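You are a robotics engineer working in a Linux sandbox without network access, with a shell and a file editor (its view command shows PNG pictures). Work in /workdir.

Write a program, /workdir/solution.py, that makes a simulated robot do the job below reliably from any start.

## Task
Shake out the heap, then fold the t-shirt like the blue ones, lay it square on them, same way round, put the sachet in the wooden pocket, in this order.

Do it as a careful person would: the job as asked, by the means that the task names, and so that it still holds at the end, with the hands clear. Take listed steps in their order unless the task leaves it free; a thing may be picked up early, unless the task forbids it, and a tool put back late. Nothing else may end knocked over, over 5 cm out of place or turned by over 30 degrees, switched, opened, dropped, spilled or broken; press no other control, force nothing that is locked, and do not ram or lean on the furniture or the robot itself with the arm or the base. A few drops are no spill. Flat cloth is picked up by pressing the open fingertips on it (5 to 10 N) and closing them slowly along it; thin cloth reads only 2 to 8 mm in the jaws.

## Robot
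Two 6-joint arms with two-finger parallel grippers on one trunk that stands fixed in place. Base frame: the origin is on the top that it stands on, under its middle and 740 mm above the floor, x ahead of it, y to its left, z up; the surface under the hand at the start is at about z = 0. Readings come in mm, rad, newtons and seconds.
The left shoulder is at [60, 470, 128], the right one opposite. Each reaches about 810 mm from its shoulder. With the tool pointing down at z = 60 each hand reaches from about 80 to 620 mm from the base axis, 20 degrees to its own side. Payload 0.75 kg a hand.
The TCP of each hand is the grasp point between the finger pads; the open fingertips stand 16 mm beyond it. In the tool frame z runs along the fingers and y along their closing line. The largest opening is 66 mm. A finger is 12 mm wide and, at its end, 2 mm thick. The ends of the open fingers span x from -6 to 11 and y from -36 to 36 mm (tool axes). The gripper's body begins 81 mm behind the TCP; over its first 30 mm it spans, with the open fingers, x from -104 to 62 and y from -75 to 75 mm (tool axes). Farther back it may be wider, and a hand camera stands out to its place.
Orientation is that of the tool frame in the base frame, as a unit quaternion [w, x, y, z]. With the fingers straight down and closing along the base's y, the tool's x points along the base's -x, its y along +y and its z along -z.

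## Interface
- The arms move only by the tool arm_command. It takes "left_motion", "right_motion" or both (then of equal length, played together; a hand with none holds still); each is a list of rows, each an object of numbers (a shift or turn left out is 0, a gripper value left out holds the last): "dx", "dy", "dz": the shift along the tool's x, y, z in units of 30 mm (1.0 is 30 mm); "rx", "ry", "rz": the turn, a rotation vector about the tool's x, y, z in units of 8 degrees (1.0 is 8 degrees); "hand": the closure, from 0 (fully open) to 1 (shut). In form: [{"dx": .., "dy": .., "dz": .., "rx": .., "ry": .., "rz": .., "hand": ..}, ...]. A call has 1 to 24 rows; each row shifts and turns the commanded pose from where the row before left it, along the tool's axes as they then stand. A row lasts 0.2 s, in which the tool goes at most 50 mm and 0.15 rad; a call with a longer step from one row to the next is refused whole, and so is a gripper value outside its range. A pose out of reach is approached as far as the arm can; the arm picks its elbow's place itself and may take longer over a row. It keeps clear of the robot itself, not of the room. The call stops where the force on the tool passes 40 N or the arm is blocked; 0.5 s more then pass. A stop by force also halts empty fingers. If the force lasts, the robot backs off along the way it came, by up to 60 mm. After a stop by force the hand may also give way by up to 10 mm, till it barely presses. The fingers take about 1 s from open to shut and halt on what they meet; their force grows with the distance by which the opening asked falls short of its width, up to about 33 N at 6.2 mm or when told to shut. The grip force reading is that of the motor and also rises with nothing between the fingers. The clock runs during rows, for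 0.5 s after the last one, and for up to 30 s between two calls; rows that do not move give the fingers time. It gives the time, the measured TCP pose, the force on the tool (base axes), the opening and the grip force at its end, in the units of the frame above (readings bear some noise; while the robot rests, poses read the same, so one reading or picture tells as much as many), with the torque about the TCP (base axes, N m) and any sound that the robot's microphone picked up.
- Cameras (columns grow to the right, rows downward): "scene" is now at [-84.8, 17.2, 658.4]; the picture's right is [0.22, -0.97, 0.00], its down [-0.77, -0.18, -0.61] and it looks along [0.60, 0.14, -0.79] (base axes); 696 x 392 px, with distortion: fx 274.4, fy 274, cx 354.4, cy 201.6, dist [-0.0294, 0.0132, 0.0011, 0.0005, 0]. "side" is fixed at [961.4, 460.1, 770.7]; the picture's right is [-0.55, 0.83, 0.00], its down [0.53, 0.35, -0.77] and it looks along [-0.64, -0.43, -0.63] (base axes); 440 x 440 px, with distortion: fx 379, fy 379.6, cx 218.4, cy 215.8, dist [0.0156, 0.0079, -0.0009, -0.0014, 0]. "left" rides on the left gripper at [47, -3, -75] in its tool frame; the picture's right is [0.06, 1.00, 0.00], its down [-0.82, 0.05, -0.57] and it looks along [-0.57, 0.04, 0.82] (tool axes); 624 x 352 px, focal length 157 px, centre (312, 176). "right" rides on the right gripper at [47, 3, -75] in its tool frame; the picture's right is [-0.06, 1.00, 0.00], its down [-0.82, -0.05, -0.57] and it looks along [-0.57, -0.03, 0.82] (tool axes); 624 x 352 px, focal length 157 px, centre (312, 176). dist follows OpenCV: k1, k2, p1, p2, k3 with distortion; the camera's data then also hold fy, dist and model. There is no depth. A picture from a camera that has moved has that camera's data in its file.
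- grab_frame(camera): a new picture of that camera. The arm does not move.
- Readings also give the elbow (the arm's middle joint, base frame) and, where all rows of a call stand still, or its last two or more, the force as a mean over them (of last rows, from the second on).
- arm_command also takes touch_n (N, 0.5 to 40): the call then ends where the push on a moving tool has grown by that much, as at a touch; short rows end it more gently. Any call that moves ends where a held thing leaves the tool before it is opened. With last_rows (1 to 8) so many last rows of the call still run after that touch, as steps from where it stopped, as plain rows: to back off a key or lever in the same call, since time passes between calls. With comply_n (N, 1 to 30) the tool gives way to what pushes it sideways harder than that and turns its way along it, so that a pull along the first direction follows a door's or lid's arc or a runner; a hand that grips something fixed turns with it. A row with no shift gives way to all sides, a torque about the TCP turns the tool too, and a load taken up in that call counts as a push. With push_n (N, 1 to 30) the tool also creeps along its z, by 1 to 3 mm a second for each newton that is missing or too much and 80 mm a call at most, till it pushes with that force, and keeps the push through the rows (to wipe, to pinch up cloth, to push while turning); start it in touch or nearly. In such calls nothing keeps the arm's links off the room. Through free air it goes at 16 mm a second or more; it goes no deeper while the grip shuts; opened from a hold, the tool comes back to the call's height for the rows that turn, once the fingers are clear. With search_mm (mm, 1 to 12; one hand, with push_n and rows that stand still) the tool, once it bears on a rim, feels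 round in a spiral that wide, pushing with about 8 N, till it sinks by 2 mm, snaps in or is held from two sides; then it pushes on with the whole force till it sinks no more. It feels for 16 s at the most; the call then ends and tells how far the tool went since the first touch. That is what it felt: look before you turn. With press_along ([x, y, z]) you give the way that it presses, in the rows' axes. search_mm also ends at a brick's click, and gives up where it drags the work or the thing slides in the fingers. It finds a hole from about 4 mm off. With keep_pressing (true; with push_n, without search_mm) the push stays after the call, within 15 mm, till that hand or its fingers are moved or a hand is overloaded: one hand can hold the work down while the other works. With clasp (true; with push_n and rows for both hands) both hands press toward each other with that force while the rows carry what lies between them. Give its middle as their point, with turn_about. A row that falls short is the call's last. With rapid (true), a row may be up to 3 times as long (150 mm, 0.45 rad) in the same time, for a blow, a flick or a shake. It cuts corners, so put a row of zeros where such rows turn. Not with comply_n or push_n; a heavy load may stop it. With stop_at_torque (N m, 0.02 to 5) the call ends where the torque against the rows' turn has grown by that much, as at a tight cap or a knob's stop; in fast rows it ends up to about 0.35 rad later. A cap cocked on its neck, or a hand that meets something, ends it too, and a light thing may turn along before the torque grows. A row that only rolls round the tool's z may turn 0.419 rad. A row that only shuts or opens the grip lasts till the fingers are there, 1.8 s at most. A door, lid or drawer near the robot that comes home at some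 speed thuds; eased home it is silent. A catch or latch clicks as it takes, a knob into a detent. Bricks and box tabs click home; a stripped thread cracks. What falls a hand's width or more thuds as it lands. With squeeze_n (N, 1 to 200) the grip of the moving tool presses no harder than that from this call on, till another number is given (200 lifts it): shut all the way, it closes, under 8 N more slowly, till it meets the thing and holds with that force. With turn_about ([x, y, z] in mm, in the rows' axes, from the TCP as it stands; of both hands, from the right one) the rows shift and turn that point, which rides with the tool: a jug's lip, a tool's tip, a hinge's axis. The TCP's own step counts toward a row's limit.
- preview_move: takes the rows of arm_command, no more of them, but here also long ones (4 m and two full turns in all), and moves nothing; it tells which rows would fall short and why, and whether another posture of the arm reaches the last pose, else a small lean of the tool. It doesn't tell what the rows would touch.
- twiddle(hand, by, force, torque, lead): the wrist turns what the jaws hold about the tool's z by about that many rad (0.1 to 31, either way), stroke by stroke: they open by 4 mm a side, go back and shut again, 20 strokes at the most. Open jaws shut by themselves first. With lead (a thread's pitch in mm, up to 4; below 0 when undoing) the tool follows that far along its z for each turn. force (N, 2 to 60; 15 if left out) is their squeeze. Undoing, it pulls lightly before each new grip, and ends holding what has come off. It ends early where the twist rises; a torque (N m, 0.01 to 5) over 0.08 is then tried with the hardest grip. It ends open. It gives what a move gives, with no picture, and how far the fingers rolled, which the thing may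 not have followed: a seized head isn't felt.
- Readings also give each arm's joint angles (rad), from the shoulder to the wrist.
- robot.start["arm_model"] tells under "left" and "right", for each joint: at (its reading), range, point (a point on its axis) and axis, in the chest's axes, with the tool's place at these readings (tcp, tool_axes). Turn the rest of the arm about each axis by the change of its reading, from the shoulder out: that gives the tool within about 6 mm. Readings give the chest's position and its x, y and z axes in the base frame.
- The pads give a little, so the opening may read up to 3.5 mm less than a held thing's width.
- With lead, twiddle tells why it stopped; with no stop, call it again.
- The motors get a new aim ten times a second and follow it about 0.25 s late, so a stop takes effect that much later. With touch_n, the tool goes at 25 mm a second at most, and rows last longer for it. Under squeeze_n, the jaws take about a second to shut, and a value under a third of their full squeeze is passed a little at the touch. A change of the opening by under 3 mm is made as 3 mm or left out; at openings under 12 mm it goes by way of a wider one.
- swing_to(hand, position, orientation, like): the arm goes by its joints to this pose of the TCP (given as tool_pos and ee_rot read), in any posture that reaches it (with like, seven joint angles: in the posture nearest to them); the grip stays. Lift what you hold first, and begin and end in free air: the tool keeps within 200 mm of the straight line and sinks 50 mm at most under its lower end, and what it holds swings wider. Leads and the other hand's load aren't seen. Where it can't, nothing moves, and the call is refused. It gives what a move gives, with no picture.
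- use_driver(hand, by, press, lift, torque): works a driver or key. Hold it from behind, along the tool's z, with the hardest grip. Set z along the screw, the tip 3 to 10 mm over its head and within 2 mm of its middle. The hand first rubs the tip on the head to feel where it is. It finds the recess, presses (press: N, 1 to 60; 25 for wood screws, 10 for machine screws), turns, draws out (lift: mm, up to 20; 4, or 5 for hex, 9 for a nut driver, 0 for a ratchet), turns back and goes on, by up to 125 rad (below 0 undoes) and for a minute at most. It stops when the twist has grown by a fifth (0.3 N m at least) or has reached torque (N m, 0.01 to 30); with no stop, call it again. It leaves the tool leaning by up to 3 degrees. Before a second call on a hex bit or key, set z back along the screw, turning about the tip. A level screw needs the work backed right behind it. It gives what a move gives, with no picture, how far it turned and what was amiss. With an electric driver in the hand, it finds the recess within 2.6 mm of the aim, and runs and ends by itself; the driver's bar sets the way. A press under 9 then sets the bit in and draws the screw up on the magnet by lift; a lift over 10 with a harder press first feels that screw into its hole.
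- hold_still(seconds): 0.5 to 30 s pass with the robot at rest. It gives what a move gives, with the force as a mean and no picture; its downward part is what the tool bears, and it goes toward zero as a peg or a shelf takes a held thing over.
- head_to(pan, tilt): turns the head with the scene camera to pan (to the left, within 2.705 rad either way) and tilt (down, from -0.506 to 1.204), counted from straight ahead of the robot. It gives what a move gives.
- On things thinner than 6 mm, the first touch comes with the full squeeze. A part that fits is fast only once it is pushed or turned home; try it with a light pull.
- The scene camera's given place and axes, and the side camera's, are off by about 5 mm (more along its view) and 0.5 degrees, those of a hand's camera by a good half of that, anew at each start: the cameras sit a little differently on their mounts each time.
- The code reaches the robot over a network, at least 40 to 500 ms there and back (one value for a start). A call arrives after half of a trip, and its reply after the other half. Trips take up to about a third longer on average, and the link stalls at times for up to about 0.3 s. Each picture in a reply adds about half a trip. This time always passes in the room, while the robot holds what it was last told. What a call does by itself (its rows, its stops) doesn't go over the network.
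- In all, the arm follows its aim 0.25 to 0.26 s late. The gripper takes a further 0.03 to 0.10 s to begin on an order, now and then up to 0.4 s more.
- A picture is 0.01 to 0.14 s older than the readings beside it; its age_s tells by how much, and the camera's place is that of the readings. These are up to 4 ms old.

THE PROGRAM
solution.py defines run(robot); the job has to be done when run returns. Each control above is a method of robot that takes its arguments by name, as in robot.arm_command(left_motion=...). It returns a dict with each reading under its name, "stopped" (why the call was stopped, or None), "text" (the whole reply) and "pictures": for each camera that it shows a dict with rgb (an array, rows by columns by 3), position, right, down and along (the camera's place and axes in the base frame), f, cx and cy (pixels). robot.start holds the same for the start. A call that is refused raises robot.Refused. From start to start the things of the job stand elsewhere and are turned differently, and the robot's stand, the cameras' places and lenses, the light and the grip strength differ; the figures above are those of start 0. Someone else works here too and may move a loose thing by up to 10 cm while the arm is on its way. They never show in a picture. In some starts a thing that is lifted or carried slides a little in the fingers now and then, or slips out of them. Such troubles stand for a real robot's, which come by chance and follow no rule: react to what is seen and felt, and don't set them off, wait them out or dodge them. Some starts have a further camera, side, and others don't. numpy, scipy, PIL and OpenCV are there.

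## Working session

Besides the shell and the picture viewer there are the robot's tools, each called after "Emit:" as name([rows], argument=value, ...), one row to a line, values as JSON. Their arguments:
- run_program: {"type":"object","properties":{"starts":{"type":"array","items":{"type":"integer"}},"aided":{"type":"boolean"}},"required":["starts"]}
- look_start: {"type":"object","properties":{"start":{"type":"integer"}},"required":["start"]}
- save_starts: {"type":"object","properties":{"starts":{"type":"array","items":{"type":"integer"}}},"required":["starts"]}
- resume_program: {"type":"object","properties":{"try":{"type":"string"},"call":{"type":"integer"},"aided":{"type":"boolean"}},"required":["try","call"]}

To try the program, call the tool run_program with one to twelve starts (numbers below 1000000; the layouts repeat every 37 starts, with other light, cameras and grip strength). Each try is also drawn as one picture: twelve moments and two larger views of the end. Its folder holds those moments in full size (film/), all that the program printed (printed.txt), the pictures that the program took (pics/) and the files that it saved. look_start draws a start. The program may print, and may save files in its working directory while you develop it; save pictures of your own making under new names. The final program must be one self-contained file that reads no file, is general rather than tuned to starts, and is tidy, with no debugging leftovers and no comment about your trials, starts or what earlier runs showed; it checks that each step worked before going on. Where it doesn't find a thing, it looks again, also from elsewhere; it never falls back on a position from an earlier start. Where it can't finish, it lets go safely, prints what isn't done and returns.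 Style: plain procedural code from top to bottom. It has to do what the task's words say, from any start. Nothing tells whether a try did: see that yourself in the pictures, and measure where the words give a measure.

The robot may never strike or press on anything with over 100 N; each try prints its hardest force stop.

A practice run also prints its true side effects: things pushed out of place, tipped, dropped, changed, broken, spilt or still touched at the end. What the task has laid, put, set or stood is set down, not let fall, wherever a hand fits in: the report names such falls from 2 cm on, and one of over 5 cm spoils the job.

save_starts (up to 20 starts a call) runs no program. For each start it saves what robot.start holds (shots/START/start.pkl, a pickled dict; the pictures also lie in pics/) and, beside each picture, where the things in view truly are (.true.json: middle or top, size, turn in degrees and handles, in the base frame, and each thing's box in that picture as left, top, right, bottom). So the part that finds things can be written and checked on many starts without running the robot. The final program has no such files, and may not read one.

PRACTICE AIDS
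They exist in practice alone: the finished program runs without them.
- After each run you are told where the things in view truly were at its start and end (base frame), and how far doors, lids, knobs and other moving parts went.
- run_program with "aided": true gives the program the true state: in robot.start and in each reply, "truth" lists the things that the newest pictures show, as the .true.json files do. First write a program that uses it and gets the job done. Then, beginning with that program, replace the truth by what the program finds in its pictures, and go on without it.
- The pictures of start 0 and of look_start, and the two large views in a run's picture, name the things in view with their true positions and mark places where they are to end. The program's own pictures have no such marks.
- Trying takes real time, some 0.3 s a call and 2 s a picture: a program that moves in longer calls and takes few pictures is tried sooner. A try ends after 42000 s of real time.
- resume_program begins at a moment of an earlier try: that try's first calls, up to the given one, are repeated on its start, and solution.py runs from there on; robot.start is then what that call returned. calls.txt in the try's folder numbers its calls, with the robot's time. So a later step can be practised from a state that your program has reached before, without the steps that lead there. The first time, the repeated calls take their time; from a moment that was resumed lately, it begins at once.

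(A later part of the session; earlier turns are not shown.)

```bash
cd /workdir; cat src/b_vision.py
```

```text
# Pictures, seen from above

def picture(camera):
    return S['robot'].grab_frame(camera=camera)['pictures'][camera]


def project(cam, points):
    d = points - cam['position']
    depth = d @ cam['along']
    x, y = d @ cam['right'] / depth, d @ cam['down'] / depth
    k1, k2, p1, p2, k3 = cam.get('dist', [0] * 5)
    r2 = x * x + y * y
    gain = 1 + r2 * (k1 + r2 * (k2 + r2 * k3))
    u = cam['cx'] + cam['f'] * (x * gain + 2 * p1 * x * y + p2 * (r2 + 2 * x * x))
    v = cam['cy'] + cam.get('fy', cam['f']) * (y * gain + p1 * (r2 + 2 * y * y) + 2 * p2 * x * y)
    return np.where((depth > 0.3 * norm(d, axis=-1))[..., None], np.stack([u, v], -1), -9).astype(np.float32)


def plan_view(cam, z):
    rgb = cv2.GaussianBlur(cam['rgb'].astype(np.float32), (0, 0), 0.6)
    return cv2.remap(rgb, project(cam, on_level(GRID, z)), None, cv2.INTER_LINEAR)


def table_grey(cam):
    """The colour that this picture gives the grey table: the commonest one that is neither yellow nor in glare."""
    if 'grey' not in cam:
        rgb = plan_view(cam, 0)[(np.abs(GRID[..., 0] - 300) < 220) & (np.abs(GRID[..., 1]) < 520)]
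        low, high = rgb.min(1), rgb.max(1)
        rgb = rgb[(low > 45) & (high < np.minimum(1.75 * low, 246)) & (rgb[:, 1] < 1.3 * rgb[:, 2])]
        cam['grey'] = vec(150, 150, 145)
        if len(rgb) > 200:
            tint = rgb / rgb[:, 1:2]
            odd = norm(tint - np.median(tint, 0), axis=1)
            rgb = rgb[odd <= np.percentile(odd, 70)]
            cam['grey'] = np.median(rgb[rgb[:, 1] >= np.percentile(rgb[:, 1], 35)], 0)
    return cam['grey']


def sort_colours(cam, rgb):
    level = np.log(rgb / table_grey(cam) + 0.02)
    rg, gb, light = level[..., 0] - level[..., 1], level[..., 1] - level[..., 2], np.exp(level.max(-1))
    return {'yellow': (light > 0.16) & (gb > 0.24) & (gb > 2.15 * rg),
            'pale': (rgb[..., 0] > 248) & (gb < 0.42),
            'red': (light > 0.16) & (rg > 0.42) & (gb < 1.2 * rg),
            'purple': (light > 0.16) & (rg > 0.05) & (gb < -0.07) & (rg - gb > 0.17),
            'wood': (light > 0.3) & (rg > 0.07) & (gb > 0.08) & (gb <= 2.15 * rg),
            'blue': (light > 0.3) & (rg < -0.075) & (rg + gb < -0.17),
            'grey': (light > 0.33) & (np.abs(rg + 0.01) < 0.1) & (np.abs(gb) < 0.17),
            'seen': ~grown(light <= 0.03, 4)}


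def colours(cam, z):
    """A mask on the grid for each colour, for things at the height z."""
    return sort_colours(cam, plan_view(cam, z))


def hand_picture(hand):
    """A picture from a hand's camera, with its own fingers blacked out and the yellow deepened where glare pales it."""
    cam = picture(hand)
    rgb = np.maximum(cam['rgb'], 1).astype(np.float32)
    rgb[..., 2] *= np.where(rgb[..., 1] > 247, rgb[..., 2] / 255, 1)
    row, column = np.indices(rgb.shape[:2])
    between = np.abs(column - cam['cx']) < 0.77 * opening(hand) - 9 + 0.25 * (row - 143)
    cam['rgb'] = rgb * ((row < 134) | (between & (row < 260)))[..., None]
    return cam


# Masks on the grid

def cells(points):
    return (points[..., :2] - ORIGIN) / CELL


def sample(image, points):
    c = cells(points)
    return ndimage.map_coordinates(image.astype(np.float32), [c[..., 1], c[..., 0]], order=1)


def disc(mm):
    return cv2.getStructuringElement(cv2.MORPH_ELLIPSE, (2 * round(mm / CELL) + 1,) * 2)


def grown(mask, mm):
    return cv2.dilate(mask.astype(np.uint8), disc(mm)) > 0


def bridged(mask, mm):
    return cv2.morphologyEx(mask.astype(np.uint8), cv2.MORPH_CLOSE, disc(mm)) > 0


def solid_part(mask, mm):
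    return cv2.morphologyEx(mask.astype(np.uint8), cv2.MORPH_OPEN, disc(mm)) > 0


def around(xy, mm):
    return norm(GRID - xy[:2], axis=-1) < mm


def clearance(mask):
    """The distance from the mask, below zero inside it."""
    outside, inside = ndimage.distance_transform_edt(~mask), ndimage.distance_transform_edt(mask)
    return (outside - inside + np.where(mask, 0.5, -0.5)) * CELL


def blob(mask, least_area, bridge=3):
    """The largest patch of the mask, or None if it is too small."""
    labels, count = ndimage.label(solid_part(bridged(mask, bridge), 4))
    sizes = np.bincount(labels.ravel())[1:]
    if count == 0 or sizes.max() * CELL ** 2 < least_area:
        return None
    return ndimage.binary_fill_holes(labels == 1 + sizes.argmax())


def outline(mask, step=3.):
    """Evenly spaced points round the mask, anticlockwise."""
    contour = max(cv2.findContours(mask.astype(np.uint8), cv2.RETR_EXTERNAL, cv2.CHAIN_APPROX_NONE)[0], key=len)
    ring = contour[:, 0] * CELL + ORIGIN
    if cv2.contourArea(ring.astype(np.float32), True) < 0:
        ring = ring[::-1]
    ring = ndimage.gaussian_filter1d(ring, 1.2, axis=0, mode='wrap')
    ring = np.vstack([ring, ring[:1]])
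    walked = np.r_[0, np.cumsum(norm(np.diff(ring, axis=0), axis=1))]
    return np.column_stack([np.interp(np.arange(0, walked[-1], step), walked, ring[:, k]) for k in (0, 1)])


def free_edge(mask, hidden, gap=7):
    """The points of an outline that do not border on what may hide more of the thing."""
    edge = outline(mask)
    return edge[sample(grown(hidden, gap), edge) < 0.5]


# Finding the table, the board, the pile and the sachet

def prism(corners, bottom, top):
    return np.array([(u, s * v, z) for u, v in corners for s in (-1, 1) for z in (bottom, top)], float)


def fit_solid(cam, edge, z, solid, guesses, spread=3.):
    """The frame in which a convex solid, as the camera draws it on level z, has that edge; and the error."""
    eye = cam['position']

    def misfit(frame):
        drawn = eye[:2] + (place(solid, frame) - eye[:2]) * (z - eye[2]) / (solid[:, 2:] - eye[2])
        hull = drawn[cv2.convexHull(drawn.astype(np.float32), returnPoints=False)[:, 0]]
        sides = np.roll(hull, -1, 0) - hull
        normals = np.c_[sides[:, 1], -sides[:, 0]] / norm(sides, axis=1)[:, None]
        return (edge @ normals.T - (hull * normals).sum(1)).max(1)

    fits = [optimize.least_squares(misfit, guess, loss='cauchy', f_scale=spread, max_nfev=30) for guess in guesses]
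    best = min(fits, key=lambda fit: fit.cost)
    return best.x, np.median(np.abs(best.fun))


def find_table(cam):
    c = colours(cam, 0)
    arms = (GRID[..., 0] < 240) & (np.abs(GRID[..., 1]) > 380)
    top = bridged((c['grey'] | c['yellow']) & ~arms, 4)
    main = blob(solid_part(top, 20), 100000)
    if main is None:
        return None
    pile = blob(c['blue'] & grown(main, 260), 15000)
    if pile is not None:
        main |= grown(pile, 110) & solid_part(top, 10) & (GRID[..., 0] < GRID[main][:, 0].max())
    hull = cv2.convexHull(cells(GRID[main]).round().astype(np.int32))
    return cv2.fillConvexPoly(np.zeros(main.shape, np.uint8), hull, 1) > 0


def find_board(cam, near=None, top='blue'):
    """The board's frame: the middle of its pocket and the heading from there to the pile, whose top has that colour."""
    c = colours(cam, 4)
    wood = c['wood'] & c['seen'] & grown(S['table'], 6)
    if near is None:
        pile = blob(c[top] & grown(S['table'], 60), 15000)
        wood = None if pile is None else blob(wood & around(GRID[pile].mean(0), 300), 3500, 5)
        if wood is None:
            return None
        pocket = GRID[np.unravel_index(clearance(wood).argmin(), wood.shape)]
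        near = vec(*pocket, heading(GRID[pile].mean(0) - pocket))
    else:
        wood = blob(wood & around(place((70, 0), near), 290), 3000, 5)
        if wood is None:
            return None
    edge = free_edge(wood, solid_part(c['blue'] | c['yellow'] | c['purple'], 5) | ~c['seen'])
    edge = edge[sample(grown(solid_part(c['grey'], 3), 10), edge) > 0.5]
    if len(edge) < 40:
        return None
    solid = prism([(BOARD_MIDDLE + s * BOARD[0] / 2, BOARD[1] / 2) for s in (-1, 1)], 0, BOARD_TOP)
    board, error = fit_solid(cam, edge, 4, solid, [near + (0, 0, turn) for turn in (-15, 0, 15)], 2.)
    return board if error < 3 and abs(board[2] - near[2]) < 40 else None


def match_board(cam, near, side):
    """The frame close to near in which the board's edges, at the pocket and on one side, part wood from table."""
    rgb = cv2.GaussianBlur(cam['rgb'].astype(np.float32), (0, 0), 1.)
    warmth = np.log((rgb[..., 0] + 6) / (rgb[..., 2] + 6))
    seen = cv2.erode((cam['rgb'].max(-1) > 0).astype(np.uint8), np.ones((7, 7)))
    end = [(BOARD_MIDDLE - BOARD[0] / 2, s * v, -1, 0) for s in (-1, 1) for v in range(72, 112, 4)]
    flank = [(u, side * BOARD[1] / 2, 0, side) for u in range(-36, 64, 5)]
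    marks, normals = np.hsplit(np.array(end + flank, float), 2)
    level = np.where(((to_frame(cam['position'], near) - marks) * normals).sum(1) > 0, 1., BOARD_TOP)
    shifts = np.stack(np.meshgrid(*[np.arange(-30, 31, 1.5)] * 2), -1).reshape(-1, 2)
    best = (-np.inf,)
    for turn in np.arange(-7.5, 8, 1.5):
        step, visible = 0, 1
        for depth in (-4.5, -1.5, 1.5, 4.5):
            points = shifts[:, None] + place(marks + depth * normals, near + (0, 0, turn))
            pixels = project(cam, np.dstack([points, np.broadcast_to(level, points.shape[:2])]))
            step = step - np.sign(depth) * cv2.remap(warmth, pixels, None, cv2.INTER_LINEAR) / 2
            visible = visible * cv2.remap(seen, pixels, None, cv2.INTER_NEAREST)
        votes = np.tanh(step / 0.35) * visible
        score = votes.sum(1) - 0.002 * (shifts ** 2).sum(1) - 0.02 * turn ** 2
        i = score.argmax()
        if score[i] > best[0]:
            best = score[i], near + (*shifts[i], turn), min(votes[i, :len(end)].sum(), votes[i, len(end):].sum())
    return best[1] if best[2] > 3.5 else None


def find_pile(cam, board):
    """The pile's frame: its middle and the heading from its collars to its far end."""
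    usual = vec(*place((PILE_MIDDLE, -2), board), board[2])
    c = colours(cam, 42)
    blue = blob(c['blue'] & around(usual, 230), 25000)
    if blue is None:
        return None
    solid = prism([(110, 78), (100, 89), (-88, 90), (-112, 48)], 40, 43)
    pile, error = fit_solid(cam, free_edge(blue, ~c['seen']), 42, solid, [usual])
    return pile if error < 4 and norm(pile[:2] - usual[:2]) > 20 else usual


def find_sachet(cam, room):
    c = colours(cam, 11)
    patch = blob(c['purple'] & c['seen'] & room, 700, 9)
    edge = [] if patch is None else free_edge(patch, ~c['seen'], 3)
    if len(edge) < 25:
        return None
    guesses = [vec(*GRID[patch].mean(0), turn) for turn in (0, 45, 90, 135)]
    sachet, error = fit_solid(cam, edge, 11, prism([(-31, 20), (31, 20)], 4, 19), guesses)
    return sachet if error < 4 else None


# Finding and measuring the shirt

def find_shirt(cam, z=4):
    c = colours(cam, z)
    yellow = c['yellow'] & grown(S['table'], 10)
    return blob(yellow | (c['red'] & ~c['wood'] & grown(yellow, 8) & S['table']), 8000)


def shows_print(cam, shirt):
    """Whether a patch of the shirt is redder than the rest, which neither shade nor sheen makes it."""
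    redness = np.log(plan_view(cam, 4) + 1) @ (1, -1.35, 0.35)
    return solid_part((redness > np.median(redness[shirt]) + 0.19) & ~grown(~shirt, 8), 8).any()


def roughness(cam, pile):
    """How steeply the shading of the shirt on the pile changes, in percent a mm; its print hardly shows in red."""
    slope = ndimage.gaussian_gradient_magnitude(np.log(plan_view(cam, PILE_TOP + 16)[..., 0] + 8), 2.5) * 100 / CELL
    chest = (np.abs(to_frame(GRID, pile) - (30, 0)) < (65, 58)).all(-1)
    return np.sqrt(np.mean(slope[chest] ** 2))


def cloth_on_pile(cam):
    """The middle of what lies of the shirt on the pile, or None."""
    top = (np.abs(to_frame(GRID, S['board']) - (PILE_MIDDLE, 0)) < PILE / 2 - 20).all(-1)
    cloth = blob(colours(cam, PILE_TOP + 10)['yellow'] & top, 1500)
    return None if cloth is None else GRID[cloth].mean(0)


def find_laid_shirt(cam, pile):
    """The shirt on the pile, without the wood before it and to its right, which glare may turn pale yellow."""
    shirt, wood = find_shirt(cam, PILE_TOP + 13), (to_frame(GRID, pile) < -PILE / 2).any(-1)
    return None if shirt is None else blob(shirt & ~(wood & colours(cam, PILE_TOP + 13)['pale']), 8000)


def far_ends(cam, shirt):
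    """The two ends of the heap, the left one first; lengths along the line of sight are partly its height."""
    edge = outline(shirt, 4.)
    sight = unit(edge.mean(0) - cam['position'][:2])
    d = edge[:, None] - edge
    length = np.hypot(0.8 * d @ sight, d @ perp(sight)) * (d[..., 1] > 0.7 * np.abs(d[..., 0]))
    return edge[list(np.unravel_index(length.argmax(), length.shape))]


def corners(edge, arm=11):
    back, ahead = np.roll(edge, arm, 0) - edge, np.roll(edge, -arm, 0) - edge
    angle = np.degrees(np.arctan2(ahead[:, 0] * back[:, 1] - ahead[:, 1] * back[:, 0], (ahead * back).sum(1))) % 360
    return np.flatnonzero((angle == ndimage.minimum_filter1d(angle, arm, mode='wrap')) & (angle < 140))


def new_ends(shirt, held):
    """The point of the outline farthest from where the shirt was last held, and the end opposite it; left one first."""
    edge = outline(shirt, 4.)
    away = norm(edge[:, None] - held, axis=-1)
    tip = away.sum(1).argmax()
    near = edge[away[:, away[tip].argmax()] < away[:, away[tip].argmax()].min() + 45]
    ends = np.array([edge[tip], near[norm(near - edge[tip], axis=1).argmax()]])
    return ends[np.argsort(-ends[:, 1])]


def sleeve_ends(shirt, hem):
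    """The ends of the sleeves of a shirt that lies open; left one first."""
    edge = outline(shirt, 4.)
    across = edge @ (hem[1] - hem[0])
    ends = edge[[across.argmin(), across.argmax()]]
    return ends[np.argsort(-ends[:, 1])]


def find_hem(shirt, shunned=()):
    """The misfit and the two corners of what looks most like the hem; the shirt lies left of the way between them."""
    edge = outline(shirt)
    found = [i for i in corners(edge) if all(norm(edge[i] - p) > 90 for p in shunned)]
    best, steps = (np.inf, None), np.arange(5, 45)
    for i in found:
        for j in found:
            width, count = norm(edge[j] - edge[i]), (j - i) % len(edge)
            if not 215 < width < 350 or 3 * count > 1.45 * width:
                continue
            across = unit(edge[j] - edge[i])
            bow = np.abs((np.roll(edge, -i, 0)[:count] - edge[i]) @ perp(across)).mean()
            lean = sum(np.abs((edge[(k + sign * steps) % len(edge)] - edge[k]) @ across).mean()
                       for k, sign in ((i, -1), (j, 1)))
            misfit = abs(width - SHIRT_WIDTH + 4) / 20 + bow / 5 + lean / 16
            if misfit < best[0]:
                best = misfit, edge[[i, j]]
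    return best


def half_outline(shirt, frame, hand):
    """The outline in a frame, with v counted toward this hand's side."""
    return to_frame(outline(shirt, 2.), frame) * (1, SIDE[hand])


def reach_at(edge, u):
    """How far out such an outline goes at u."""
    return edge[np.abs(edge[:, 0] - u) < 5, 1].max(initial=0)


def side_line(edge, first, last):
    """Offset and slope of the outer edge between two values of u."""
    us = np.arange(first, last, 8.)
    vs = np.array([reach_at(edge, u) for u in us])
    return optimize.least_squares(lambda line: line[0] + line[1] * us - vs, [np.median(vs), 0], loss='soft_l1',
                                  f_scale=2., x_scale=[1, 0.01]).x


def centred(shirt, frame, first, last):
    """The frame moved onto the line midway between the shirt's sides, and the width there."""
    left, right = (side_line(half_outline(shirt, frame, hand), first, last) for hand in HANDS)
    offset, slope = (left - right) / 2
    width = (left + right) @ (1, (first + last) / 2)
    return vec(*place((0, offset), frame), frame[2] + np.degrees(np.arctan(slope))), width


def ends_at(shirt, frame, v, within):
    """Where the shirt begins and ends along the frame, in a band about v."""
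    inside = to_frame(GRID[shirt], frame)
    us = inside[np.abs(inside[:, 1] - v) < within, 0]
    insist(len(us) == 0 and 'the t-shirt has left its place')
    return us.min(), us.max()


def flat_frame(shirt, hem, least_reach):
    """The frame at the middle of the hem if the shirt lies flat and straight with its sleeves out, else None."""
    frame = vec(*hem.mean(0), heading(perp(hem[1] - hem[0])))
    for _ in range(2):
        frame, width = centred(shirt, frame, 25, 215)
    body = [(u, v) for u in range(15, 400, 6) for v in range(-140, 141, 7) if u < 400 - 0.4 * max(abs(v) - 55, 0)]
    covered = sample(shirt, place(body, frame)).mean()
    sleeves = min(half_outline(shirt, frame, hand)[:, 1].max() for hand in HANDS)
    log('   frame', np.round(frame, 1), 'width', round(width), 'cover', round(float(covered), 3), 'sleeves', round(sleeves))  #dev
    in_reach = frame[0] > 70 and abs(frame[2]) < 20 and all(distance(hand, spot(frame, hand, 410, 65)) < 735
                                                            for hand in HANDS)
    log('   reach', [round(distance(hand, spot(frame, hand, 410, 65))) for hand in HANDS])  #dev
    return frame if covered > 0.93 and 285 < width < 335 and sleeves > least_reach and in_reach else None


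def folded_frame(shirt, near):
    """The frame at the middle of the folded shirt, headed about as near is, and half the shirt's length and width."""
    frame, width = centred(shirt, vec(*GRID[shirt].mean(0), near[2]), -70, 90)
    first, last = ends_at(shirt, frame, 0, 70)
    return vec(*place(((first + last) / 2, 0), frame), frame[2]), vec(last - first, width) / 2


def off_pile(cam, pile):
    """How far the folded shirt lies ahead of and left of the pile; its fold is shorter while the fingers hold it."""
    shirt = find_laid_shirt(cam, pile)
    insist(shirt is None and 'the t-shirt has left its place')
    return np.clip(to_frame(folded_frame(shirt, pile)[0], pile) + (8, 0), -45, 45)


def edge_along(c, p, out, span):
    """How far from p the yellow ends on the line along out, or None."""
    steps = np.arange(-span, span, 1.)
    line = p + steps[:, None] * out
    yellow, seen = (np.mean([sample(c[name], line + k * perp(out)) for k in (-4, 0, 4)], 0)
                    for name in ('yellow', 'seen'))
    score = np.cumsum((yellow - 0.5) * seen)
    i = score.argmax()
    return steps[i] if score[i] > 1.5 and score[i] - score[-1] > 1.5 else None


def doubt(name, p):
    """A hand's camera misses a thing at p. That fails the step, unless a new look has just put it at p once more."""
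    seen_twice = any(norm(p[:2] - q) < 12 for q in S['doubts'])
    S['doubts'].append(p[:2])
    insist(not seen_twice and f'the {name} is not where it was seen')


def reliance(cam, surface):
    """The part of a shift on which to rely: a camera low over bulky cloth misjudges how far off its edges are."""
    sight = unit(cam['along'][:2])
    return np.eye(2) - np.outer(sight, sight) * np.clip((74 + 8 * surface - cam['position'][2]) / 35, 0, 1)


def match_shirt(hand, c, shirt, target, tolerance):
    """How far from where it is expected this hand's camera sees the part of the shirt around target."""
    def window(image, middle, size):
        i, j = cells(middle).round().astype(int)
        return np.pad(image.astype(np.float32), size)[j:j + 2 * size + 1, i:i + 2 * size + 1]

    def squares(size):
        k = (np.arange(-size, size + 1, dtype=np.float32) * CELL) ** 2
        return k[:, None] + k

    size, leeway, expected = 55, 14, target + S['offset'][hand]
    weight = window(c['seen'], expected, size) * np.exp(-squares(size) / 5000)
    yellow = window(c['yellow'], expected, size)
    miss = cv2.matchTemplate(window(shirt, target, size + leeway), weight * (1 - 2 * yellow), cv2.TM_CCORR)
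    miss += (weight * yellow).sum()
    row, column = np.unravel_index((miss + 0.12 * squares(leeway)).argmin(), miss.shape)
    log('   match', hand, S['offset'][hand] - vec(column - leeway, row - leeway) * CELL, 'miss', round(float(miss[row, column] / weight.sum()), 3))  #dev
    if miss[row, column] > tolerance * weight.sum():
        doubt('t-shirt', target)
        return vec(0, 0)
    return vec(leeway - column, leeway - row) * CELL


def usual_offset(hands=HANDS):
    """How far these hands have on average found things from where the scene camera puts them."""
    return np.mean([np.mean(S['offsets'][hand] or [vec(0, 0)], 0) for hand in hands], 0)


# Looking for things

def search(name, find):
    """The scene picture and what find makes of it; the head and the empty arms move until it shows the thing."""
    reset_aims()
    for view, arms in (((0, 1.0), None), ((0.4, 0.9), None), ((-0.4, 0.9), None), ((0, 0.85), (330, 560)),
                       ((0.4, 1.1), None), ((-0.4, 1.1), (260, 300))):
        if arms:
            park(HANDS, *arms)
        if view != S['view']:
            S['view'], S['reading'] = view, S['robot'].head_to(pan=view[0], tilt=view[1])
        cam = picture('scene')
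        found = find(cam)
        if found is not None:
            return cam, found
        log('   not found', name, view)  #dev
    raise RuntimeError(f'the {name} is not to be seen')


def look_at_shirt():
    return search('t-shirt', find_shirt)[1]


def look_at_board():
    def find(cam):
        boards = (find_board(cam, near, top) for near, top in ((S['board'], 'blue'), (None, 'blue'), (None, 'yellow')))
        return next((board for board in boards if board is not None), None)

    S['board'] = search('board', find)[1]
    return S['board']
```

```bash
cd /workdir; sed -n 1,420p src/c_steps.py
```

```text
# Pinching cloth

def edge_grip(hand, inner, out, toward, width, tilt, pitch, follow):
    """A grip across an edge: one fingertip at inner on the cloth, the other width mm farther out and lower."""
    middle, slope = inner + out * width / 2, np.tan(np.radians(pitch))
    head = heading(perp(out) * np.sign(perp(out) @ toward))
    R = leaning(hand, [on_level(middle, -8), on_level(middle + 8 * along(head), 50)], head, tilt,
                (heading(-out), pitch))
    return {'middle': middle, 'R': R, 'span': width * np.hypot(1, slope), 'rise': width / 2 * slope,
            'draw': -out * (follow * width + 4 * give(hand, middle)),
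            'peek': along(head) * max(0, 14 - 50 * R[:2, 2] @ along(head)) + 38 * slope * out}


def corner_target(corner, ahead, aside, grip, toward):
    """The target for a pinch at a corner whose edges face ahead and aside."""
    inner = corner - grip[0] * ahead - grip[1] * aside
    return inner, along(grip[2]) @ (ahead, aside), toward, [(aside, grip[1]), (ahead, grip[0])]


def give(hand, p):
    """By how many mm the arm yields to a newton there."""
    return (distance(hand, p) / 460) ** 2


def hover(grips, z):
    """Hold the open hands over their grips so that their cameras see them."""
    ways = {}
    for hand, grip in grips.items():
        p = grip['middle'] + grip['peek']
        ways[hand] = [way(hand, 0.85 * p + 0.15 * aim(hand)[:2], z + 55, grip['R'], closure(grip['span']), FAST),
                      way(hand, p, z, grip['R'])]
    go(ways)


def press_and_shut(grips, surface):
    """Press the open fingertips down till the force shows it, and close them slowly along the table."""
    level = {hand: max(surface, grip['rise']) for hand, grip in grips.items()}
    go({hand: [point(grip['middle'], level[hand] + 18, grip['R'], closure(grip['span']))]
        for hand, grip in grips.items()}, 14)
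    log('   lag', {h: np.round(lag(h), 1) for h in grips}, 'F', {h: force(h)[2] for h in grips})  #dev
    ways = {}
    for hand, grip in grips.items():
        p, off = grip['middle'], np.clip(lag(hand), -6, (6, 6, 8))
        z = level[hand] - off[2] - 4 * give(hand, p) + 12 * norm(grip['R'][:2, 2])
        ways[hand] = [point(p - off[:2] - 1.5 * along(bearing(hand, p)), z, grip['R'])]
    for _ in range(5):
        play(route(ways, 9))
        show('down', ways)  #dev
        ways = {hand: [point(p, p[2] - min(9 - force(hand)[2], 6) * give(hand, p), R)]
                for hand, (p, R) in S['aim'].items() if hand in grips and force(hand)[2] < 6.5}
        if not ways:
            break
    paths = {}
    for hand, grip in grips.items():
        p, R = S['aim'][hand]
        p = p - (0, 0, np.interp(force(hand)[2], (2, 11, 13, 24), (8, 0, 0, -5)) * max(give(hand, p), 0.6))
        draw = on_level(grip['draw'], -grip['rise'])
        paths[hand] = [(p, R, S['closed'][hand])] + [(p + draw * k, R, 1.) for k in (0.1, 0.35, 0.65, 0.85, 0.93, 1)]
        S['pinched'][hand] = grip['middle'], R
    S['squeeze'] = 30
    play(paths)
    S['squeeze'] = 200
    if any(holds(hand) and S['reading'][hand + '_grip_force'] < 10 for hand in grips):
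        set_fingers(grips, 1.)
    show('pinch', grips)  #dev


def poor_grips(grips, least):
    """Open the hands that hold less cloth than that, and name them."""
    paths = {}
    for hand in (hand for hand in grips if not holds(hand) or opening(hand) < least):
        p, R = on_level(aim(hand), measured(hand)[0][2] + 9), S['aim'][hand][1]
        paths[hand] = [(p, R, 1.), (p, R, 1.), (p, R, closure(grips[hand]['span']))]
    if paths:
        log('   MISSED', list(paths))  #dev
        play(paths)
    return list(paths)


def pinch_edges(shirt, targets, pitch=4., tilts=(0, 0), surface=2., follow=0.35, thick=1.55, tries=3):
    """Pinch the shirt next to its outline. Gives the pinched points as the scene camera would place them.

    A target is the inner fingertip's place, the way to the outer one, roughly the way that the hand faces, and the way
    and distance to each edge close by.
    """
    todo, pinched = list(targets), {}
    for deeper, gap, steeper, least in ((0, 9, 0, thick), (4, 5, -4, 0.8 * thick), (8, 9, 3, 0))[:tries]:
        grips, inward = {}, {}
        for hand in todo:
            inner, out, toward, edges = targets[hand]
            width = min((far + deeper) / max(normal @ out, 0.1) for normal, far in edges) + gap
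            inward[hand] = -deeper * sum(normal for normal, _ in edges)
            grips[hand] = edge_grip(hand, inner + S['offset'][hand] + inward[hand], out, toward, width,
                                    tilts[HANDS.index(hand)], pitch + steeper, follow)
        hover(grips, surface + 38)
        for hand, grip in grips.items():
            inner, _, _, edges = targets[hand]
            cam, planned = hand_picture(hand), inner + S['offset'][hand]
            c, rely = colours(cam, surface + 1.5), reliance(cam, surface)
            seen = planned + rely @ match_shirt(hand, c, shirt, inner, 0.13 + 0.03 * surface)
            S['offset'][hand] = seen - inner
            S['offsets'][hand].append(seen - inner)
            for normal, far in edges:
                log('   edge', hand, edge_along(c, seen + far * normal, normal, 16 + 2 * deeper), 'rely', round(np.trace(rely) - 1, 2))  #dev
                seen = seen + rely @ normal * (edge_along(c, seen + far * normal, normal, 16 + 2 * deeper) or 0)
            grip['middle'] = grip['middle'] + seen - planned
            pinched[hand] = seen - S['offset'][hand] + inward[hand]
        press_and_shut(grips, surface)
        todo = poor_grips(grips, least)
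        if not todo:
            return pinched
    raise RuntimeError('the fingers get no hold of the t-shirt')


def put_back():
    """After a mishap near the table: take what a hand still holds back to where it was pinched, and let go."""
    ways = {}
    for hand in filter(holds, HANDS):
        p, R = S['pinched'][hand]
        height = 12 + min(0.3 * norm(aim(hand)[:2] - p), 90)
        ways[hand] = [way(hand, (aim(hand)[:2] + p) / 2, max(height, aim(hand)[2] / 2), R), way(hand, p, 10, R)]
    if ways:
        play(route(ways, 28))
    let_go(HANDS)


def put_down():
    """After a mishap in the air: draw what is still held out on the table, and let go. Gives where the hands did."""
    high = [hand for hand in HANDS if holds(hand) and aim(hand)[2] > 60]
    if len(high) < 2:
        let_go([hand for hand in HANDS if hand not in high], 40)
    if not high:
        return None
    if len(high) == 2:
        half = norm(aim('left') - aim('right')) / 2
        stations = (480, half, -55, 440, 55), (370, half, -55, 250, 40), (190, half, -55, 20, 20)
    else:
        stations = (430, 70, 0, 510, 70), (520, 35, 0, 510, 70), (325, 100, -35, 265, 45), (130, 170, -70, 20, 20)
    ways = {hand: [aloft(hand, aim(hand), max(aim(hand)[2], 400), 55)]
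            + [aloft(hand, (x, y + SIDE[hand] * out), z, tilt) for x, out, y, z, tilt in stations] for hand in high}
    play(route(ways))
    held = np.array([aim(hand)[:2] for hand in high])
    let_go(high, 34)
    return held


# Shaking out

def choose_place(cam, shirt, half_shape, best_x, xs):
    """Where on the table a shape, given by one half, lies clear of the other things."""
    c = colours(cam, 0)
    things = solid_part(c['wood'] | c['blue'] | c['purple'], 6) & ~grown(shirt, 8)
    spots = np.array([(x, y) for x in xs for y in range(-130, 46, 5)], float)
    shape = np.array([(u, s * v) for u, v in half_shape for s in (-1, 1)], float)
    room = sample(clearance(things | ~S['table']), spots[:, None] + shape).min(1)
    best = (np.minimum(room, 24) - np.abs(spots - (best_x, -50)) @ (0.2, 0.15)).argmax()
    log('   place', spots[best], 'room', round(float(room[best])))  #dev
    return spots[best]


def plain_grip(hand, p, out, level=0.):
    """A grip with both fingertips on the cloth, near an end of it that faces out."""
    return {'middle': p, 'out': out, 'span': 36, 'rise': 0, 'draw': -4 * out, 'peek': 0,
            'R': leaning(hand, [on_level(p, level - 8), on_level(p, level + 110)], bearing(hand, p), 24)}


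def pinch_heap(ends, takers):
    """Pinch ends of the heap; takers tells which hand takes which end."""
    def grip_at(hand, p):
        return plain_grip(hand, p, unit(ends[takers[hand]] - ends[1 - takers[hand]]))

    grips = {hand: grip_at(hand, ends[k] - 12 * unit(ends[k] - ends[1 - k])) for hand, k in takers.items()}
    for depth, least in (13, 1.85), (19, 1.5), (26, 0):
        hover(grips, 70)
        for hand, grip in grips.items():
            c = colours(hand_picture(hand), 5)
            cloth = c['yellow'] & c['seen'] & around(grip['middle'], 55)
            insist(cloth.sum() < 25 and 'the heap is not where it was seen')
            inside = -clearance(c['yellow'] | ~c['seen'])[cloth]
            points = GRID[cloth][inside >= min(depth, inside.max())]
            outmost = points @ grip['out'] - 0.35 * norm(points - grip['middle'], axis=1)
            grips[hand] = grip_at(hand, points[outmost.argmax()])
        press_and_shut(grips, 3.)
        grips = {hand: grips[hand] for hand in poor_grips(grips, least)}
        if not grips:
            return
    raise RuntimeError('the fingers get no hold of the heap')


def draw_nearer(ends, k):
    """One hand draws the end of the heap that the other one cannot reach toward that hand."""
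    hand, toward = HANDS[1 - k], -along(bearing(HANDS[k], ends[k]))
    pinch_heap(ends, {hand: k})
    p, R = S['aim'][hand]
    carry({hand: [raised(hand, 45), way(hand, p[:2] + 90 * toward, 45, R), way(hand, p[:2] + 120 * toward, 14, R)]}, 30)
    let_go([hand], 34)


def spread_heap(cam, shirt, ends, half):
    """Lift the heap by its ends, stretch and shake it, and draw it out toward the robot. Gives where it was let go."""
    x0, y0 = choose_place(cam, shirt, [(0, 235), (40, 215), (90, 165), (200, 165), (325, 165)], 165, range(135, 200, 5))
    pinch_heap(ends, {'left': 0, 'right': 1})

    def held(hand, x, z, tilt):
        return aloft(hand, vec(x, y0 + SIDE[hand] * half), z, tilt)

    carry({hand: [raised(hand, 90), aloft(hand, (held(hand, 380, 450, 55)[0] + aim(hand)) / 2, 290, 40),
                  held(hand, 380, 450, 55)] for hand in HANDS})
    while half < 220 and force('right')[1] - force('left')[1] < 7:
        half += 18
        carry({hand: [held(hand, 380, 450, 55)] for hand in HANDS})
    log('   stretched', half)  #dev
    half -= 4
    shake(2)
    carry({hand: [held(hand, x0 + 390, 375, 55), held(hand, x0 + 240, 240, 40), held(hand, x0, 20, 20)]
           for hand in HANDS})
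    let_go(HANDS, 34, {hand: vec(-12, 12 * SIDE[hand]) for hand in HANDS})
    return vec((x0, y0 + half), (x0, y0 - half))


def pinch_hem(shirt, hem, first):
    """Pinch the hem's corners, the left hand that with the index first. Gives half the span that keeps it taut."""
    across = unit(hem[1] - hem[0])
    pinch_edges(shirt, {hand: corner_target(hem[k], -perp(across), (2 * k - 1) * across, HEM_GRIP,
                                            along(0.7 * bearing(hand, hem[k])))
                        for hand, k in zip(HANDS, (first, 1 - first))}, 3, (15, 15), thick=1.85)
    log('   hem span', round(norm(aim('left') - aim('right')) / 2 + 3), 'of', round(norm(hem[1] - hem[0]) / 2))  #dev
    return norm(aim('left') - aim('right')) / 2 + 3


def lay_from_hem(cam, shirt, hem, first):
    """Hang the shirt from its hem, shake it, and draw it out flat toward the robot. Gives where it was let go."""
    shape = [(0, 160), (120, 160), (245, 195), (290, 215), (330, 230), (385, 135), (425, 55), (420, 0)]
    x0, y0 = choose_place(cam, shirt, shape, 120, range(95, 160, 5))
    half = pinch_hem(shirt, hem, first)

    def at(hand, x):
        return spot(vec(x0, y0, 2), hand, x - x0 + S['offset'][hand][0], half)

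    def held(hand, x, z, tilt):
        return way(hand, at(hand, x), z, facing(-90 * SIDE[hand], min(tilt, 45)))

    carry({hand: [raised(hand, 70), held(hand, np.clip(hem[0, 0], 320, 460), 330, 50), held(hand, 460, 535, 72)]
           for hand in HANDS})
    shake(1)
    peek('side'); log('   tension', (force('right') - force('left'))[1] / 2)  #dev
    ways = {}
    for hand in HANDS:
        R = laying(hand, vec(0, 0, 0), HEM_GRIP[2], 12, 3)
        ways[hand] = [held(hand, 590, 440, 65), held(hand, 400, 290, 45), way(hand, at(hand, x0 + 90), 70, R),
                      way(hand, at(hand, x0 + 18), 4, R, None, 30)]
    carry(ways)
    let_go(HANDS, 24, {hand: 24 * along((180 - HEM_GRIP[2]) * SIDE[hand]) for hand in HANDS})
    return np.array([at(hand, x0) for hand in HANDS])


def lay_crosswise(shirt, hem):
    """Lay the shirt down with one corner of its hem behind the other, so that the hands can change corners."""
    half = pinch_hem(shirt, hem, 0)
    stations = ((300, -55, 90, 240, 40), (350, -55, 90, 440, 55), (350, -110, 135, 440, 55), (350, -170, 180, 400, 55),
                (350, -90, 180, 220, 40), (350, 40, 180, 12, 20))
    carry({hand: [raised(hand, 70)] + [aloft(hand, vec(x, y) + SIDE[hand] * half * along(turn), z, tilt)
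                                       for x, y, turn, z, tilt in stations] for hand in HANDS})
    let_go(HANDS, 24, {hand: vec(0, 20) for hand in HANDS})


def take_off_pile(p):
    """Pinch the shirt at p on the pile, lift it clear and draw it out on the table. Gives where it was let go."""
    grips = {'left': plain_grip('left', p + usual_offset(['left']), vec(0, 0), PILE_TOP)}
    hover(grips, PILE_TOP + 70)
    press_and_shut(grips, PILE_TOP + 14)
    carry({'left': [raised('left', 200, 25), aloft('left', p, 470, 55)]})
    return put_down()


def shake_out():
    """Work on the shirt till it lies flat, front down, with its hem toward the robot. Gives its mask and frame."""
    moves, held = [None], None
    for moves_left in range(15, -1, -1):
        cam, shirt = search('t-shirt', find_shirt)
        last = next(move for move in moves[::-1] if move != 'mishap')
        misfit, hem = find_hem(shirt, held if last == 'spread' else ())
        area, on_pile = shirt.sum() * CELL ** 2, cloth_on_pile(cam)
        straight = misfit < 4 and area > 132000 if moves_left > 3 else misfit < 5.5
        frame = flat_frame(shirt, hem, 194 if moves.count('hem') < 3 and moves_left > 6 else 0) if straight else None
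        note('shake out', moves, 'hem', round(misfit, 1), 'area', shirt.sum() * CELL ** 2, 'print', shows_print(cam, shirt))  #dev
        if frame is not None and not shows_print(cam, shirt):
            return shirt, frame
        insist(not moves_left and 'the t-shirt does not come to lie flat')
        lies_open = area > 115000 and misfit < 8
        ends = sleeve_ends(shirt, hem) if lies_open else far_ends(cam, shirt) if held is None else new_ends(shirt, held)
        stretch = list(map(distance, HANDS, ends))
        by_hem = area > 70000 and misfit < 8 if last in ('spread', 'crosswise') else lies_open and straight
        if by_hem:
            first = hem[:, 0 if last == 'crosswise' else 1].argmax()
            stuck = moves[-2:] == ['mishap'] * 2 or (moves[-3:] == ['hem'] * 3 and frame is None)
            by_hem = not stuck and max(map(distance, HANDS, hem[[first, 1 - first]])) < 735
        try:
            if on_pile is not None:
                move, held = 'put down', take_off_pile(on_pile)
            elif by_hem and frame is not None:
                move, held = 'crosswise', lay_crosswise(shirt, hem)
            elif by_hem:
                move, held = 'hem', lay_from_hem(cam, shirt, hem, first)
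            elif max(stretch) > 735:
                move = 'nearer'
                draw_nearer(ends, np.argmax(stretch))
            else:
                half = 185 if held is None and area < 36000 else min(185, norm(ends[0] - ends[1]) / 2)
                move, held = 'spread', spread_heap(cam, shirt, ends, half)
        except RuntimeError:
            mishap()  #dev
            laid = put_down()
            move, held = ('mishap', held) if laid is None else ('put down', laid)
        moves.append(move)


# Folding

def held_at(hand, frame, u, v, z, pace=None):
    """A waypoint for the pinched point of the shirt."""
    return way(hand, spot(frame, hand, u, v) + S['offset'][hand], z, S['pinched'][hand][1], None, pace)


def fold_over(hand, frame, u, v, line, top):
    """Carry the pinched point from its place on the flat shirt over the line to the mirror image of that place."""
    pivot = line + 5
    arc = [(pivot, 4) + 0.93 * (v - pivot) * along(angle) for angle in (40, 70, 105, 135)]
    end = 2 * pivot - v
    log('   fold', hand, np.round(S['start'][hand]), np.round([u, v]), round(end))  #dev
    carry({hand: [held_at(hand, frame, u, *p, 28) for p in arc + [(end + 14, top + 10)]]
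           + [held_at(hand, frame, u, end, top, 15)]})
    let_go([hand], 22, {hand: -22 * outward(frame, hand)})


def slack(edge):
    """How far a point of the outline lies from its place on the flat shirt; a sleeve may be pleated or turned in."""
    if edge[0] < 200:
        return vec(0, 0)
    return 0.75 * (CUFF - edge) if edge[0] < CUFF[0] + 19 else vec(-12, 8)


def fold_edges(shirt, frame, edges, bite, line, tops):
    """Pinch the sides at edges, draw them out flat, and fold first the left and then the right one over the line."""
    pinched = pinch_edges(shirt, {hand: (spot(frame, hand, u, v - bite), outward(frame, hand), along(frame[2]),
                                         [(outward(frame, hand), bite)]) for hand, (u, v) in edges.items()})
    flat = {hand: to_frame(p, frame) * (1, SIDE[hand]) + slack(edges[hand]) for hand, p in pinched.items()}
    S['start'] = {hand: to_frame(p, frame) * (1, SIDE[hand]) for hand, p in pinched.items()}  #dev
    carry({hand: [held_at(hand, frame, u, v, 10)] for hand, (u, v) in flat.items()}, 14)
    if len(edges) == 2:
        u, v = flat['right']
        p, R = held_at('right', frame, u, v - 0.04 * (v - line), 0.25 * (v - line))[:2]
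        carry({'right': [way('right', p, p[2] + 3, tipped(R, frame[2] + 90, 25))]}, 28)
    for hand, top in zip(HANDS, tops):
        if hand in edges:
            fold_over(hand, frame, *flat[hand], line, top)


def waist(edge):
    return vec(55, reach_at(edge, 55))


def cuff(edge):
    """The place for the fingers on a sleeve's end."""
    sleeve = edge[(edge[:, 0] > 235) & (edge[:, 0] < 365)]
    insist(len(sleeve) == 0 and 'the t-shirt has left its place')
    u = min(sleeve[sleeve[:, 1] > sleeve[:, 1].max() - 3, 0].mean() - 16, 325)
    return vec(u, reach_at(edge, u))


def fold_in_sides(shirt, frame):
    """Fold in the sides at the hem, at the sleeves, and at the hem again if it has opened. Gives the shirt's mask."""
    at_waist, at_cuff = (waist, 16, WAIST_LINE, (7, 7)), (cuff, 18, CUFF_LINE, (9, 13))
    for find, bite, line, tops in at_waist, at_cuff, at_waist:
        for tries_left in (3, 2, 1, 0):
            edges = {hand: find(half_outline(shirt, frame, hand)) for hand in HANDS}
            note('sides', find.__name__, {h: np.round(e) for h, e in edges.items()})  #dev
            edges = {hand: edge for hand, edge in edges.items() if edge[1] > 119}
            if not edges:
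                break
            insist(not tries_left and 'a side of the t-shirt does not stay folded')
            try:
                fold_edges(shirt, frame, edges, bite, line, tops)
                shirt = look_at_shirt()
            except RuntimeError:
                mishap()  #dev
                put_back()
                before, shirt = shirt, look_at_shirt()
                if abs(shirt.sum() / before.sum() - 1) < 0.04:
                    frame = frame + on_level(GRID[shirt].mean(0) - GRID[before].mean(0), 0)
    return shirt


def end_corners(shirt, frame, end, grip):
    """Targets at the corners of the near (-1) or far (1) end of the shirt, once its sides are folded in."""
    targets = {}
    for hand in HANDS:
        u = ends_at(shirt, frame, 60 * SIDE[hand], 4)[end > 0]
        v = np.clip(reach_at(half_outline(shirt, frame, hand), u - end * (grip[0] + 10)), 68, 112)
        u = ends_at(shirt, frame, (v - grip[1]) * SIDE[hand], 3)[end > 0]
        log('   corner', hand, round(u), round(v))  #dev
        out = outward(frame, hand)
        targets[hand] = corner_target(spot(frame, hand, u, v), end * along(frame[2]), out, grip, -out)
    return targets


def near_tilts(frame):
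    """The tilts that keep both hands, at the near corners of the shirt, clear of each other and the robot's post."""
    return np.clip(vec(2, 0) - vec(0.2, -0.2) * frame[1], 2, 16)


def hem_middle(shirt, frame):
    """The middle of the folded shirt's near end."""
    u = np.mean([ends_at(shirt, frame, v, 10)[0] for v in (-60, 60)])
    left, right = (np.mean([reach_at(half_outline(shirt, frame, hand), u + k) for k in (20, 35, 50)]) for hand in HANDS)
    return vec(u, (left - right) / 2)


def fold_shoulders(shirt, frame):
    """Pinch both shoulders, draw the shirt clear of the robot's post, and carry them over the hem."""
```

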